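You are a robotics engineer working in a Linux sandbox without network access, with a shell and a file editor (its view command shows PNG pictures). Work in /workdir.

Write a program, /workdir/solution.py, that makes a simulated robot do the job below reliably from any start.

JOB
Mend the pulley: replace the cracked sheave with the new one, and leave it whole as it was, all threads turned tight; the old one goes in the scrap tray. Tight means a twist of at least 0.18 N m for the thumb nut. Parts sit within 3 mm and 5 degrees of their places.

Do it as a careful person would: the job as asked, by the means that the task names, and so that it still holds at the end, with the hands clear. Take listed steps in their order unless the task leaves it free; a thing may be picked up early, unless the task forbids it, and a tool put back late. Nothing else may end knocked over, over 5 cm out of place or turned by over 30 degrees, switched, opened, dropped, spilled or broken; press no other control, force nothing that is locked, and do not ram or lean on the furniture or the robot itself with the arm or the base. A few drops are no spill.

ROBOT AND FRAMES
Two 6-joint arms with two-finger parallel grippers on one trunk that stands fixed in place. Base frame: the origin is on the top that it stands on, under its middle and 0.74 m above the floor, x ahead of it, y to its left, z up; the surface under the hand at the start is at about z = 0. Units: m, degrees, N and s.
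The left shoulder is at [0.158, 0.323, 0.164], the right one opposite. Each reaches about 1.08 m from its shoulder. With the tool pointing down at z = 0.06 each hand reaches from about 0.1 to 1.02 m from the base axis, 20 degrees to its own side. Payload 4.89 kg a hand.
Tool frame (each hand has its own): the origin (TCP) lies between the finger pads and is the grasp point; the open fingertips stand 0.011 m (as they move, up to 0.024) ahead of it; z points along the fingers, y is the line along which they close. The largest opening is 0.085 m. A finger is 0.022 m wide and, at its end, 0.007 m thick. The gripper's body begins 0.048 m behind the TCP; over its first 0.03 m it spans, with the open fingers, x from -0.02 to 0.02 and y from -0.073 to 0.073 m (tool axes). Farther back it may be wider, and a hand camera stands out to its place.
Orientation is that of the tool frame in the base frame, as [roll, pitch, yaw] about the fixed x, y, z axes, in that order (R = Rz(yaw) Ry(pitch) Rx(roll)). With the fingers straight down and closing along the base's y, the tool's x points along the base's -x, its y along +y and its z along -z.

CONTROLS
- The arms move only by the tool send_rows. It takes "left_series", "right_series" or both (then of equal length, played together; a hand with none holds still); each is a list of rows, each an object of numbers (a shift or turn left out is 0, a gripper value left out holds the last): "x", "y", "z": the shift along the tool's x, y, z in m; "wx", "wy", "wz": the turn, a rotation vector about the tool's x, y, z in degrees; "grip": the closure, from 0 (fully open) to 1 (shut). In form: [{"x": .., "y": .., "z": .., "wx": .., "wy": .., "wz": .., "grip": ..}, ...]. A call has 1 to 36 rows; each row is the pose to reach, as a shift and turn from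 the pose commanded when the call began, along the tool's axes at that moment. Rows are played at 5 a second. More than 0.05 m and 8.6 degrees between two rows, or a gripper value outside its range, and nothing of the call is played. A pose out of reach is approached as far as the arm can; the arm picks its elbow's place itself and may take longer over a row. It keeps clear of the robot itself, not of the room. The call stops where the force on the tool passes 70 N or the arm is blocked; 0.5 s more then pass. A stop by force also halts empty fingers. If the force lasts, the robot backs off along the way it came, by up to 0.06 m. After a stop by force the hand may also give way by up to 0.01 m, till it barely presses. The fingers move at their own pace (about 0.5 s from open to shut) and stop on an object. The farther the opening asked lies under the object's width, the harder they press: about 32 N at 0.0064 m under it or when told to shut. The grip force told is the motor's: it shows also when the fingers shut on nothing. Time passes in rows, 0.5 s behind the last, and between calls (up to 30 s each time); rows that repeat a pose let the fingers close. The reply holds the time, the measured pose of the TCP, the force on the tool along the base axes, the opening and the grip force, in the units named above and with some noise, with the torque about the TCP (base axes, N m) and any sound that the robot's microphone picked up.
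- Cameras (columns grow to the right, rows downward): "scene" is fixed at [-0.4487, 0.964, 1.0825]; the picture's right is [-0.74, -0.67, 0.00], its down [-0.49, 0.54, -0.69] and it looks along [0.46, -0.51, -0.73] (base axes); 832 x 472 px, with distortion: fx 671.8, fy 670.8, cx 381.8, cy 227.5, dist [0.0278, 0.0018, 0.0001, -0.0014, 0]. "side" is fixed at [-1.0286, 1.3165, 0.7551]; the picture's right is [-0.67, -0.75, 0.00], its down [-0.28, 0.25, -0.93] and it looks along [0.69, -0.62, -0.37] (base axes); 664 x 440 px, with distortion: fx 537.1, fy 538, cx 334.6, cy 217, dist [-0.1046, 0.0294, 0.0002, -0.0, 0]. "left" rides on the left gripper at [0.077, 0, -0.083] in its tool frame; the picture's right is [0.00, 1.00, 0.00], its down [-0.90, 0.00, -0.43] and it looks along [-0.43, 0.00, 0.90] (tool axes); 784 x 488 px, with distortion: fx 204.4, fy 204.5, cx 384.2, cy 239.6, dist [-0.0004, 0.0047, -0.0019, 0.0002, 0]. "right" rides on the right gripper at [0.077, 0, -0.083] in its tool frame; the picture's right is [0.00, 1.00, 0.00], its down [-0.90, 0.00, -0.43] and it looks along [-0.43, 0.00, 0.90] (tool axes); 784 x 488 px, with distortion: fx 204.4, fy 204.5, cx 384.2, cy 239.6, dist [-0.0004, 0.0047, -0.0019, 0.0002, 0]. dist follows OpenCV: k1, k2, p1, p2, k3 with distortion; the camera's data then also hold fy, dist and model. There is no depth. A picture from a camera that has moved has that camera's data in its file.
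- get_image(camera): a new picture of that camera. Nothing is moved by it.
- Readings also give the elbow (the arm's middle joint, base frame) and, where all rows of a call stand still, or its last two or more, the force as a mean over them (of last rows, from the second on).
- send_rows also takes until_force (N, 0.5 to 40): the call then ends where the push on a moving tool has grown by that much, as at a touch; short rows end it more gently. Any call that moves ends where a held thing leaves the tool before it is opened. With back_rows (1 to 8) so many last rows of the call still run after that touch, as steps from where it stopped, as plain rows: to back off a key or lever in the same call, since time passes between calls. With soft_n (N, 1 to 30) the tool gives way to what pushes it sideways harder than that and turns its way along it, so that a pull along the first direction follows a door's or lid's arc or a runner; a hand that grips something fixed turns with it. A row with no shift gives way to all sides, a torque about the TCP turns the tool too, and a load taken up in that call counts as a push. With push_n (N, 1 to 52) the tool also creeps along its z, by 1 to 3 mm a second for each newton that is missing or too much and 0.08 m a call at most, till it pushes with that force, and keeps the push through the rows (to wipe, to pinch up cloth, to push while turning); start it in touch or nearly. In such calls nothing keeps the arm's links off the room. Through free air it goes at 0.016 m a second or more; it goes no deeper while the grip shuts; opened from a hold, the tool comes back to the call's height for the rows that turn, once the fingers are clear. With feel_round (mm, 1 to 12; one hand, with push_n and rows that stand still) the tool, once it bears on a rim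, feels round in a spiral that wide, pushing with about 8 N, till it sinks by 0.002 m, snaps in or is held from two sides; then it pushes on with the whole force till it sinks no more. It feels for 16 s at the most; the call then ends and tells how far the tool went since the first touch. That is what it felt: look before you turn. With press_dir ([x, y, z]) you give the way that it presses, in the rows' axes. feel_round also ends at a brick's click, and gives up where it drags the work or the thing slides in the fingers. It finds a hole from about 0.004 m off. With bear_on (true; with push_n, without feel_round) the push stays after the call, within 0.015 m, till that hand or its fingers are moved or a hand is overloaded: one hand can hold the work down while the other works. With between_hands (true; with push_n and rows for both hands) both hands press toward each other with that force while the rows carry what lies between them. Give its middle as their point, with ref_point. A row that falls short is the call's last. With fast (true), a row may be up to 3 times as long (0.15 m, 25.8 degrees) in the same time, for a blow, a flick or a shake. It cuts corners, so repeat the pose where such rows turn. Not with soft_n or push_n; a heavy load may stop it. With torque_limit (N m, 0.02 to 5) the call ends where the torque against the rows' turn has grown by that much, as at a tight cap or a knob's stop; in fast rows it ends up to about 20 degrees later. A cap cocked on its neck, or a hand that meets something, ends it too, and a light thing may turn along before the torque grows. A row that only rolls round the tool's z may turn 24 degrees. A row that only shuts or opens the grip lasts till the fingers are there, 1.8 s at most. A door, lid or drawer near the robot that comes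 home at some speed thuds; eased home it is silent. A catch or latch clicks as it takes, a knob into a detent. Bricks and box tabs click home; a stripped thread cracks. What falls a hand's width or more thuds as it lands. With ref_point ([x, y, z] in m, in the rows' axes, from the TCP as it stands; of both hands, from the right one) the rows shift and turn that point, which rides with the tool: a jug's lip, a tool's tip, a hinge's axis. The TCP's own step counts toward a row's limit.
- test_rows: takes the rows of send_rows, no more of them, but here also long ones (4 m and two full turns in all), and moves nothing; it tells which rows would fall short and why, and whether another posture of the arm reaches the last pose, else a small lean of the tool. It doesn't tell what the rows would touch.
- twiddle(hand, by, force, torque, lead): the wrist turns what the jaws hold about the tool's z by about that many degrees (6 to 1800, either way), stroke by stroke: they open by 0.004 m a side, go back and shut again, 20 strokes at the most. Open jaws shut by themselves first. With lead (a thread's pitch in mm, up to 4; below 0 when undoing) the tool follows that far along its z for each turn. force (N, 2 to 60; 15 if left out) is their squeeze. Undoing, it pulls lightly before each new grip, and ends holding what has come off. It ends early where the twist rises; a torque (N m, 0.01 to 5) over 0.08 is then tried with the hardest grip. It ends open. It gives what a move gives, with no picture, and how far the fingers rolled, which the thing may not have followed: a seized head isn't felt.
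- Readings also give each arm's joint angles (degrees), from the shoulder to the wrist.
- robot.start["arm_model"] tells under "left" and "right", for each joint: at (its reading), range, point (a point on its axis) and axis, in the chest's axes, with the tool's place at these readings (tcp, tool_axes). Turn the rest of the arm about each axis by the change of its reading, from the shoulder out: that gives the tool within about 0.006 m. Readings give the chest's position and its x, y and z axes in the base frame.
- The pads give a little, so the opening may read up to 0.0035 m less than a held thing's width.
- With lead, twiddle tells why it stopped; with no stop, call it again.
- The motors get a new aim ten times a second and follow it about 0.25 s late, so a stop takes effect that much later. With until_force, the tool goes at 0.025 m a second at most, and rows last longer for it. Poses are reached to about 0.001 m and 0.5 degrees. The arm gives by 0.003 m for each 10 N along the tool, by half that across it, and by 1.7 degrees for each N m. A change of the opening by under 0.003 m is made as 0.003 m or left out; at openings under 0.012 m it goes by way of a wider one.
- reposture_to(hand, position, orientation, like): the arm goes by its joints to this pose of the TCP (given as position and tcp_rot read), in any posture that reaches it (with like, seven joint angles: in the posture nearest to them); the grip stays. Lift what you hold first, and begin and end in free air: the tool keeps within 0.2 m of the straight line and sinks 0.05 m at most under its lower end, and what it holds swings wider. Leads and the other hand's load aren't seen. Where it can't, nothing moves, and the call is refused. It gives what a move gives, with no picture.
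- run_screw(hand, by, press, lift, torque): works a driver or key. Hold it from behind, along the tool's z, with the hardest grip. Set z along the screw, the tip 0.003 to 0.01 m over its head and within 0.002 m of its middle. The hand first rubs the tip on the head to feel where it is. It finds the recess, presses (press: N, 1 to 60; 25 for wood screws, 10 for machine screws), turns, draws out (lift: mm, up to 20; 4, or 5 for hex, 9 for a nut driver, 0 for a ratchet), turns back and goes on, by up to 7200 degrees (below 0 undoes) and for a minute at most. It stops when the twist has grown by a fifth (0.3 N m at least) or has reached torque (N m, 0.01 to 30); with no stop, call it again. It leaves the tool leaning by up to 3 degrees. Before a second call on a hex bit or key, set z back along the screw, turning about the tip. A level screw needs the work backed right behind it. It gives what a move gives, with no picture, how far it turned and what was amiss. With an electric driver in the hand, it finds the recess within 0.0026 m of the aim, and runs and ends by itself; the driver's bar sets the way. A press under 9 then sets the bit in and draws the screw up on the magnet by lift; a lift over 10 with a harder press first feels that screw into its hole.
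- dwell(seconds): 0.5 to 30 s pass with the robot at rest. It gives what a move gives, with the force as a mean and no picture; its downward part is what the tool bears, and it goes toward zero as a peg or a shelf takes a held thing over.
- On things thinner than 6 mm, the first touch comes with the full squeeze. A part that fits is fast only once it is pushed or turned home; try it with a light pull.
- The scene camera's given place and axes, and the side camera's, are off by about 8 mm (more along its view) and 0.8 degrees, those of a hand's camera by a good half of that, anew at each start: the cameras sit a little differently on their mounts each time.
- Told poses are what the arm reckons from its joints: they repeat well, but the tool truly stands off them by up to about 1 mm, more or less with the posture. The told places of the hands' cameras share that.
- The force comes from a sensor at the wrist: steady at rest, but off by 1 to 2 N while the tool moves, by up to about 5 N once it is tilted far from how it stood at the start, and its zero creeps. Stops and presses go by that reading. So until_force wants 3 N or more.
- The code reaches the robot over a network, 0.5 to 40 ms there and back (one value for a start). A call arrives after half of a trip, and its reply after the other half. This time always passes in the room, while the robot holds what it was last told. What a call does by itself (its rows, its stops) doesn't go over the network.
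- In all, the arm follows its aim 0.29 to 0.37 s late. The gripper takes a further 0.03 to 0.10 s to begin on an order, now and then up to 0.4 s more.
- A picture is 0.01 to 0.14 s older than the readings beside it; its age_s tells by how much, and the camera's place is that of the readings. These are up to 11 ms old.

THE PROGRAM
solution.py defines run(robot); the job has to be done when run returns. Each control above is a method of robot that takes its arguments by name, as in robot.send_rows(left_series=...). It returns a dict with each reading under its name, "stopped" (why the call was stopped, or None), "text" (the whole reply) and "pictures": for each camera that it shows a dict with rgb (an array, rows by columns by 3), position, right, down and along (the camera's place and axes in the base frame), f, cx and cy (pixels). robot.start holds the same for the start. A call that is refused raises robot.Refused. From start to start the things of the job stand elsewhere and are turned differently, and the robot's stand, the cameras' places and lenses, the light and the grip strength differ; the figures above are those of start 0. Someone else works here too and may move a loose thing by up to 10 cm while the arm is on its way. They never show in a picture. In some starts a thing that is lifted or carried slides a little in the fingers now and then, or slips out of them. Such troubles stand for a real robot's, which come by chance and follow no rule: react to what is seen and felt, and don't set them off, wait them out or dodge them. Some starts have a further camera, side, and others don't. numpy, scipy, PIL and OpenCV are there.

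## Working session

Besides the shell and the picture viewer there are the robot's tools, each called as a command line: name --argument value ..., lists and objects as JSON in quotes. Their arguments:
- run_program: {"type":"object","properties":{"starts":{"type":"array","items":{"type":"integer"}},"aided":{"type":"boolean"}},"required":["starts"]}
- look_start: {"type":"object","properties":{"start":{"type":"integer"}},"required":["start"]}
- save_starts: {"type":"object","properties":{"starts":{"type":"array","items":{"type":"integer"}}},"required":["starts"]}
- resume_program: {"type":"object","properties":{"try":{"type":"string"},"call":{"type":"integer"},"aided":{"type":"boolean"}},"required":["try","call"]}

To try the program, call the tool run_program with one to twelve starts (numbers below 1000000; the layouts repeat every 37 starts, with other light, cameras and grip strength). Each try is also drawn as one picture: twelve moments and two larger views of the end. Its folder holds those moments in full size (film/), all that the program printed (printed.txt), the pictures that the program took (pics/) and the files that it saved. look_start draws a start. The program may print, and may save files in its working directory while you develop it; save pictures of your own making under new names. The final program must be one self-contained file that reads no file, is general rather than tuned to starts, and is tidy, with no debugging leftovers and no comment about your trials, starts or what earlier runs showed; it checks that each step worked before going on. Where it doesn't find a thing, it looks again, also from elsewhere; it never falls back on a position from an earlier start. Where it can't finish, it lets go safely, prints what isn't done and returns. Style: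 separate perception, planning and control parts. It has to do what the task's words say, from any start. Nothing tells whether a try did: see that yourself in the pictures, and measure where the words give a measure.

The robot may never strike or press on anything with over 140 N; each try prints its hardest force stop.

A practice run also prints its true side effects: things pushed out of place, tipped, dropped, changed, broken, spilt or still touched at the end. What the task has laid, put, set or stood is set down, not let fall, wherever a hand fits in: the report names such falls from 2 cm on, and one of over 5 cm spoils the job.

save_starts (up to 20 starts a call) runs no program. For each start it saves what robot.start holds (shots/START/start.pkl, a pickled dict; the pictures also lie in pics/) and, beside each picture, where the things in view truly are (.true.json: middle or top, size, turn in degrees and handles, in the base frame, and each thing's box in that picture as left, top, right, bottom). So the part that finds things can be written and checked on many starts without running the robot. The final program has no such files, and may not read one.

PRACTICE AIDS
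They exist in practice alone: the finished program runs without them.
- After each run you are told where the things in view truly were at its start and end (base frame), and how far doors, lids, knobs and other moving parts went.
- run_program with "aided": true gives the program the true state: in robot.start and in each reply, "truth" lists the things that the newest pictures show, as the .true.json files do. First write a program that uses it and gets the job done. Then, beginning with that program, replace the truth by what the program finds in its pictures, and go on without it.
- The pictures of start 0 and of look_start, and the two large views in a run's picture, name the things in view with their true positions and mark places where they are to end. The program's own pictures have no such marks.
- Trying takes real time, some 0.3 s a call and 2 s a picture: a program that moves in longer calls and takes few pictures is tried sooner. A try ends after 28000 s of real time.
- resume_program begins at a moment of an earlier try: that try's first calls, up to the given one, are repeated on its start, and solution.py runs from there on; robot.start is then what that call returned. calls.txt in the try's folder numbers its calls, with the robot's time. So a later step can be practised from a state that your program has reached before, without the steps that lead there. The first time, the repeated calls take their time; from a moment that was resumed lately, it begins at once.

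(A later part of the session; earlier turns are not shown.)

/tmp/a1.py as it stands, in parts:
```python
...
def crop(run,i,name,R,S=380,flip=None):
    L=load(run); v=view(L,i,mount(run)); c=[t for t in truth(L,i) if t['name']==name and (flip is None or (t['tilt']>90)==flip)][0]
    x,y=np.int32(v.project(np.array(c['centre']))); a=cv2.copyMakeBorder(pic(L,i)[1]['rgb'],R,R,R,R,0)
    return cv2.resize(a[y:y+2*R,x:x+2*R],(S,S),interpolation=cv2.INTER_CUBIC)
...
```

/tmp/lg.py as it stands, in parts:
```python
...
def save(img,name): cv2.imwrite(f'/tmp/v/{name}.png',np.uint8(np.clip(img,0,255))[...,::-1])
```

```bash
cd /workdir/runs; for s in 2000 5006 10019 8013; do echo == $s; ls 039_start$s/pics | grep png | tr '\n' ' ' | sed 's/_right.png/r/g;s/_left.png/l/g;s/_scene.png/S/g;s/_side.png/D/g'; echo; done; for d in 039_start*; do echo $d: $(grep -c . $d/printed.txt) $(grep -i -E "mishap|slid|slip" $d/printed.txt); done; sed -n 300,372p 039_start8013/calls.txt | tr '\n' ';' | cut -c1-2200
```

```text
== 2000
000l 000r 000S 000D 005r 006S 007D 009r 012r 014r 017r 019r 021r 025r 083r 136r 149r 151r 163r 175r 182r 189r 192r 198r 206r 213r 220r 227r 235r 242r 250r 258r 266r 307r 314r 317r 319r 326r 365r 373r 465r 468r 479r 
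== 5006
000l 000r 000S 000D 008r 009S 010D 012r 015r 017r 020r 022r 024r 027r 041r 098r 150r 162r 164r 177r 189r 196r 202r 205r 212r 220r 226r 234r 240r 249r 255r 264r 271r 278r 319r 326r 329r 331r 340r 378r 385r 467r 469r 479r 
== 10019
000l 000r 000S 000D 006r 007S 008D 010r 013r 015r 018r 020r 024r 030r 046r 101r 154r 166r 168r 181r 193r 200r 207r 210r 216r 226r 233r 241r 249r 257r 264r 272r 280r 287r 327r 334r 337r 339r 347r 385r 392r 479r 481r 491r 
== 8013
000l 000r 000S 000D 008r 009S 010D 012r 015r 017r 020r 022r 028r 033r 048r 104r 156r 168r 170r 183r 195r 202r 208r 211r 218r 225r 232r 240r 247r 256r 262r 271r 278r 285r 325r 336r 338r 340r 347r 351r 353r 360r 398r 404r 490r 
039_start10019: 3
039_start11023: 3
039_start2000: 3
039_start3002: 3
039_start4005: 3
039_start5006: 3
039_start6009: 3
039_start7011: 3
039_start8013: 4 Mishap: the fingers didn't shut on the second thumb nut.
039_start9016: 3
300 561.9 s send_rows;301 563.3 s send_rows;302 563.3 s get_image;303 566.9 s send_rows;304 570.0 s send_rows;305 570.0 s get_image;306 571.0 s send_rows;307 571.0 s get_image;308 572.1 s send_rows;309 573.2 s send_rows;310 575.6 s send_rows;311 577.1 s send_rows;312 578.1 s send_rows;313 579.0 s send_rows;314 579.0 s get_image;315 580.0 s send_rows;316 582.1 s send_rows;317 584.1 s send_rows;318 585.8 s send_rows;319 589.6 s send_rows;320 590.6 s send_rows;321 594.1 s send_rows;322 595.1 s send_rows;323 599.0 s send_rows;324 600.0 s send_rows;325 603.4 s send_rows;326 604.5 s send_rows;327 608.3 s send_rows;328 609.4 s send_rows;329 612.8 s send_rows;330 613.8 s send_rows;331 617.6 s send_rows;332 618.7 s send_rows;333 622.1 s send_rows;334 623.2 s send_rows;335 627.0 s send_rows;336 628.0 s send_rows;337 631.5 s send_rows;338 632.5 s send_rows;339 635.1 s send_rows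;340 636.2 s send_rows;341 638.4 s send_rows;342 639.5 s send_rows;343 646.9 s send_rows;344 647.9 s send_rows;345 649.0 s send_rows;346 650.0 s send_rows;347 652.7 s send_rows;348 653.7 s send_rows;349 657.6 s send_rows;350 657.6 s get_image;351 661.2 s send_rows;352 668.0 s send_rows;353 672.0 s send_rows;354 674.6 s send_rows;355 674.6 s get_image;356 675.7 s send_rows;357 678.1 s send_rows;358 679.3 s send_rows;359 680.2 s send_rows;360 682.8 s send_rows;361 684.0 s send_rows;362 685.1 s send_rows;363 686.7 s send_rows;364 688.0 s send_rows;365 689.0 s send_rows;366 690.2 s send_rows;367 691.5 s send_rows;368 692.7 s send_rows;369 693.9 s send_rows;370 695.2 s send_rows;371 696.4 s send_rows;372 697.4 s send_rows;
```

```bash
cd /workdir/runs; python3 - <<'E'
from PIL import Image, ImageDraw
S={2000:[220,235,250,266,479],5006:[234,249,264,278,479],10019:[241,257,272,287,491],8013:[336,338,340,347,490]}
W,H=300,260
im=Image.new('RGB',(5*W,4*H))
for r,(s,ns) in enumerate(S.items()):
    for c,n in enumerate(ns):
        p=Image.open(f'039_start{s}/pics/{n:03d}_right.png').convert('RGB')
        p=p.crop((234,60,534,320))
        ImageDraw.Draw(p).text((3,3),f'{s} {n}',fill=(255,255,0))
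        im.paste(p,(c*W,r*H))
im.save('/tmp/chk039.png')
E
```

```text
(no output)
```

View /tmp/chk039.png

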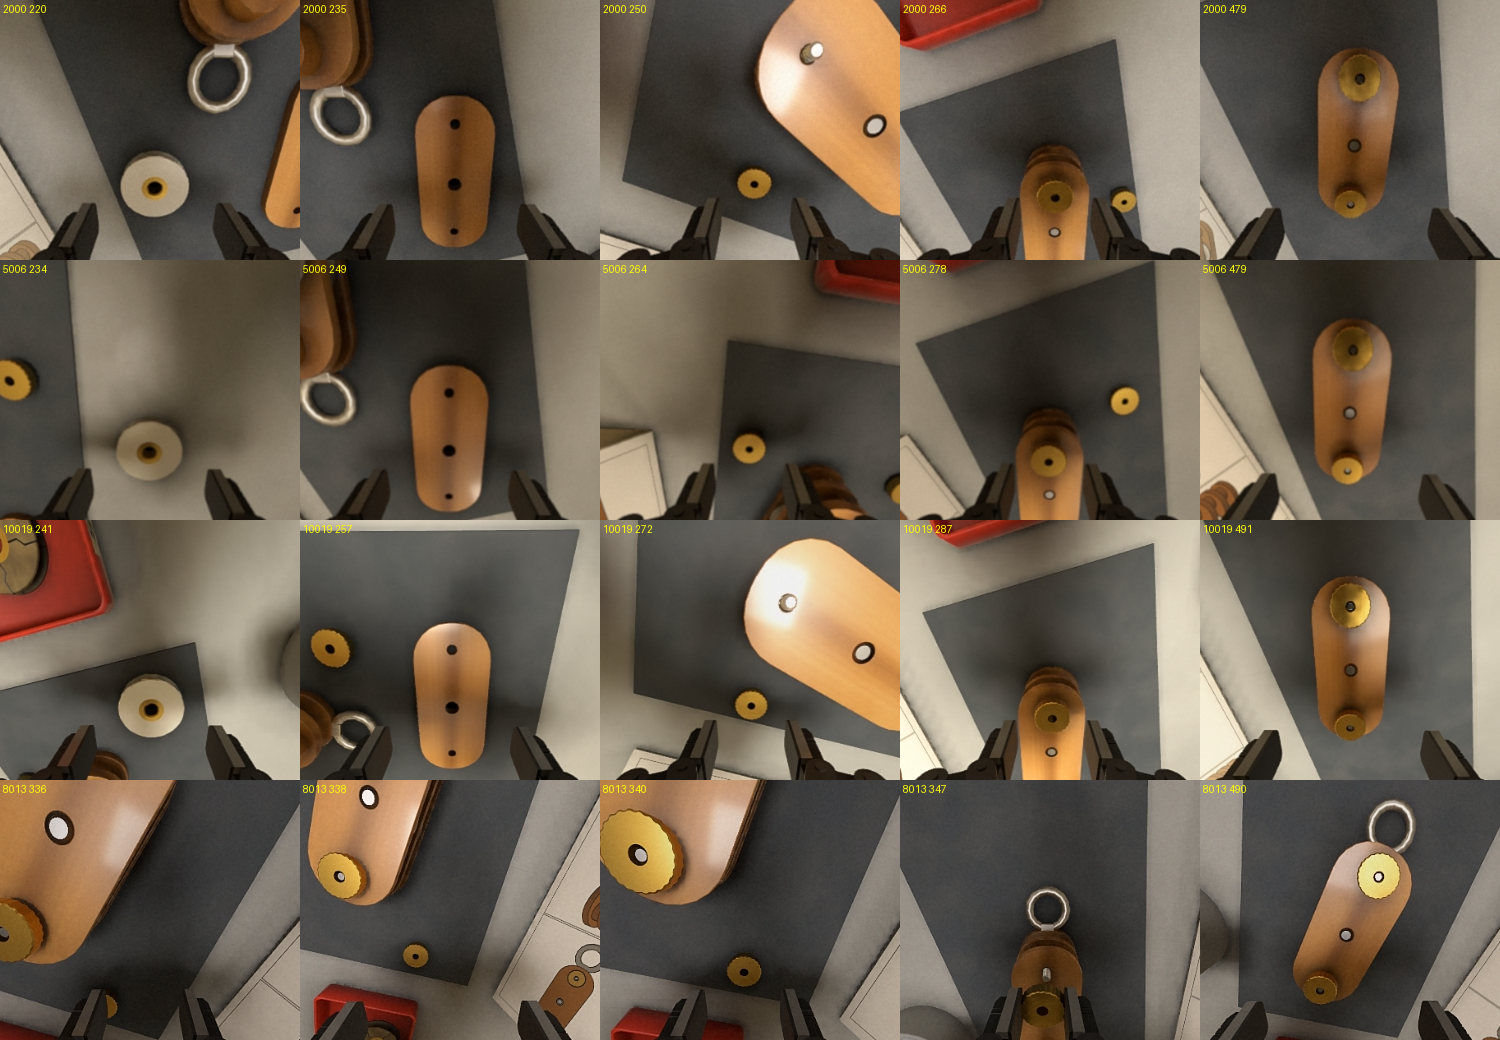

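```bash
cd /workdir/runs; python3 - <<'E'
from PIL import Image, ImageDraw
S={2000:[213,227,242],5006:[226,240,255],10019:[233,249,264],8013:[225,285,325]}
W,H=360,300
im=Image.new('RGB',(3*W+480,4*H))
import glob
for r,(s,ns) in enumerate(S.items()):
    for c,n in enumerate(ns):
        p=Image.open(f'039_start{s}/pics/{n:03d}_right.png').convert('RGB')
        p=p.crop((204,120,564,420))
        ImageDraw.Draw(p).text((3,3),f'{s} {n}',fill=(255,255,0))
        im.paste(p,(c*W,r*H))
    f=Image.open(glob.glob(f'039_start{s}/film/11_*')[0]).convert('RGB'); f.thumbnail((480,300))
    im.paste(f,(3*W,r*H))
im.save('/tmp/chk039b.png')
E
```

```text
(no output)
```

View /tmp/chk039b.png

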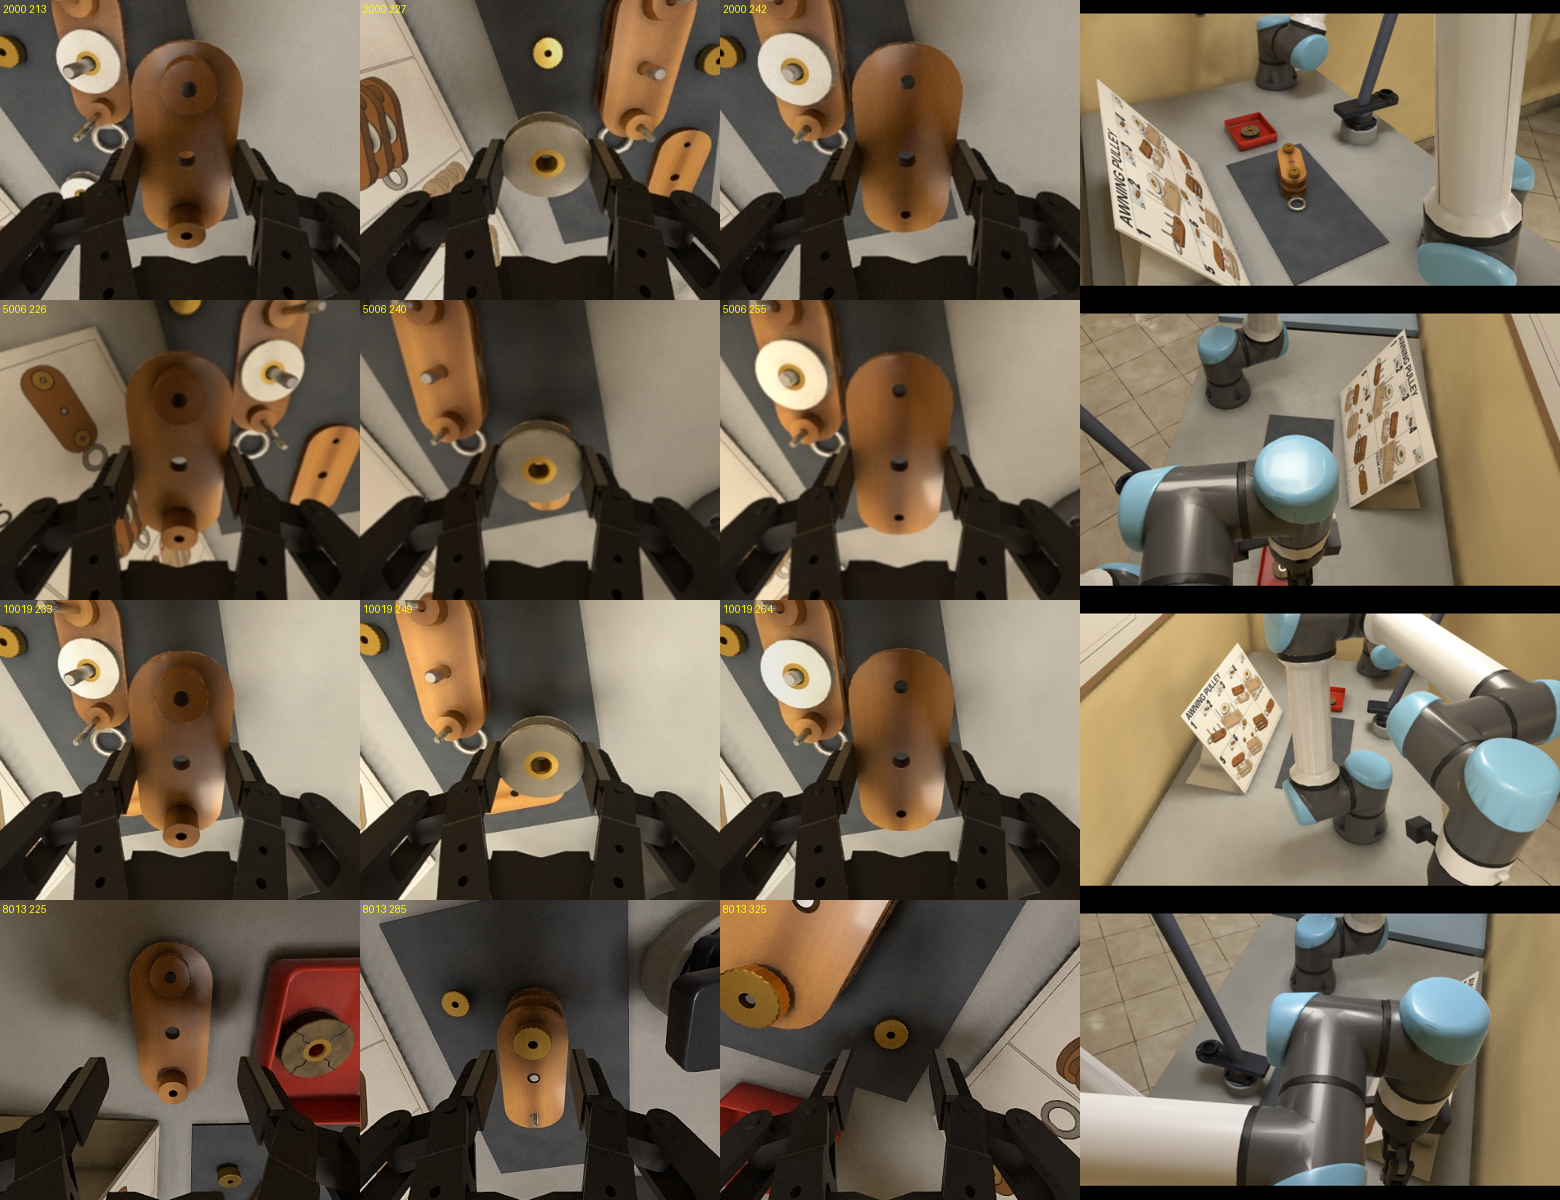

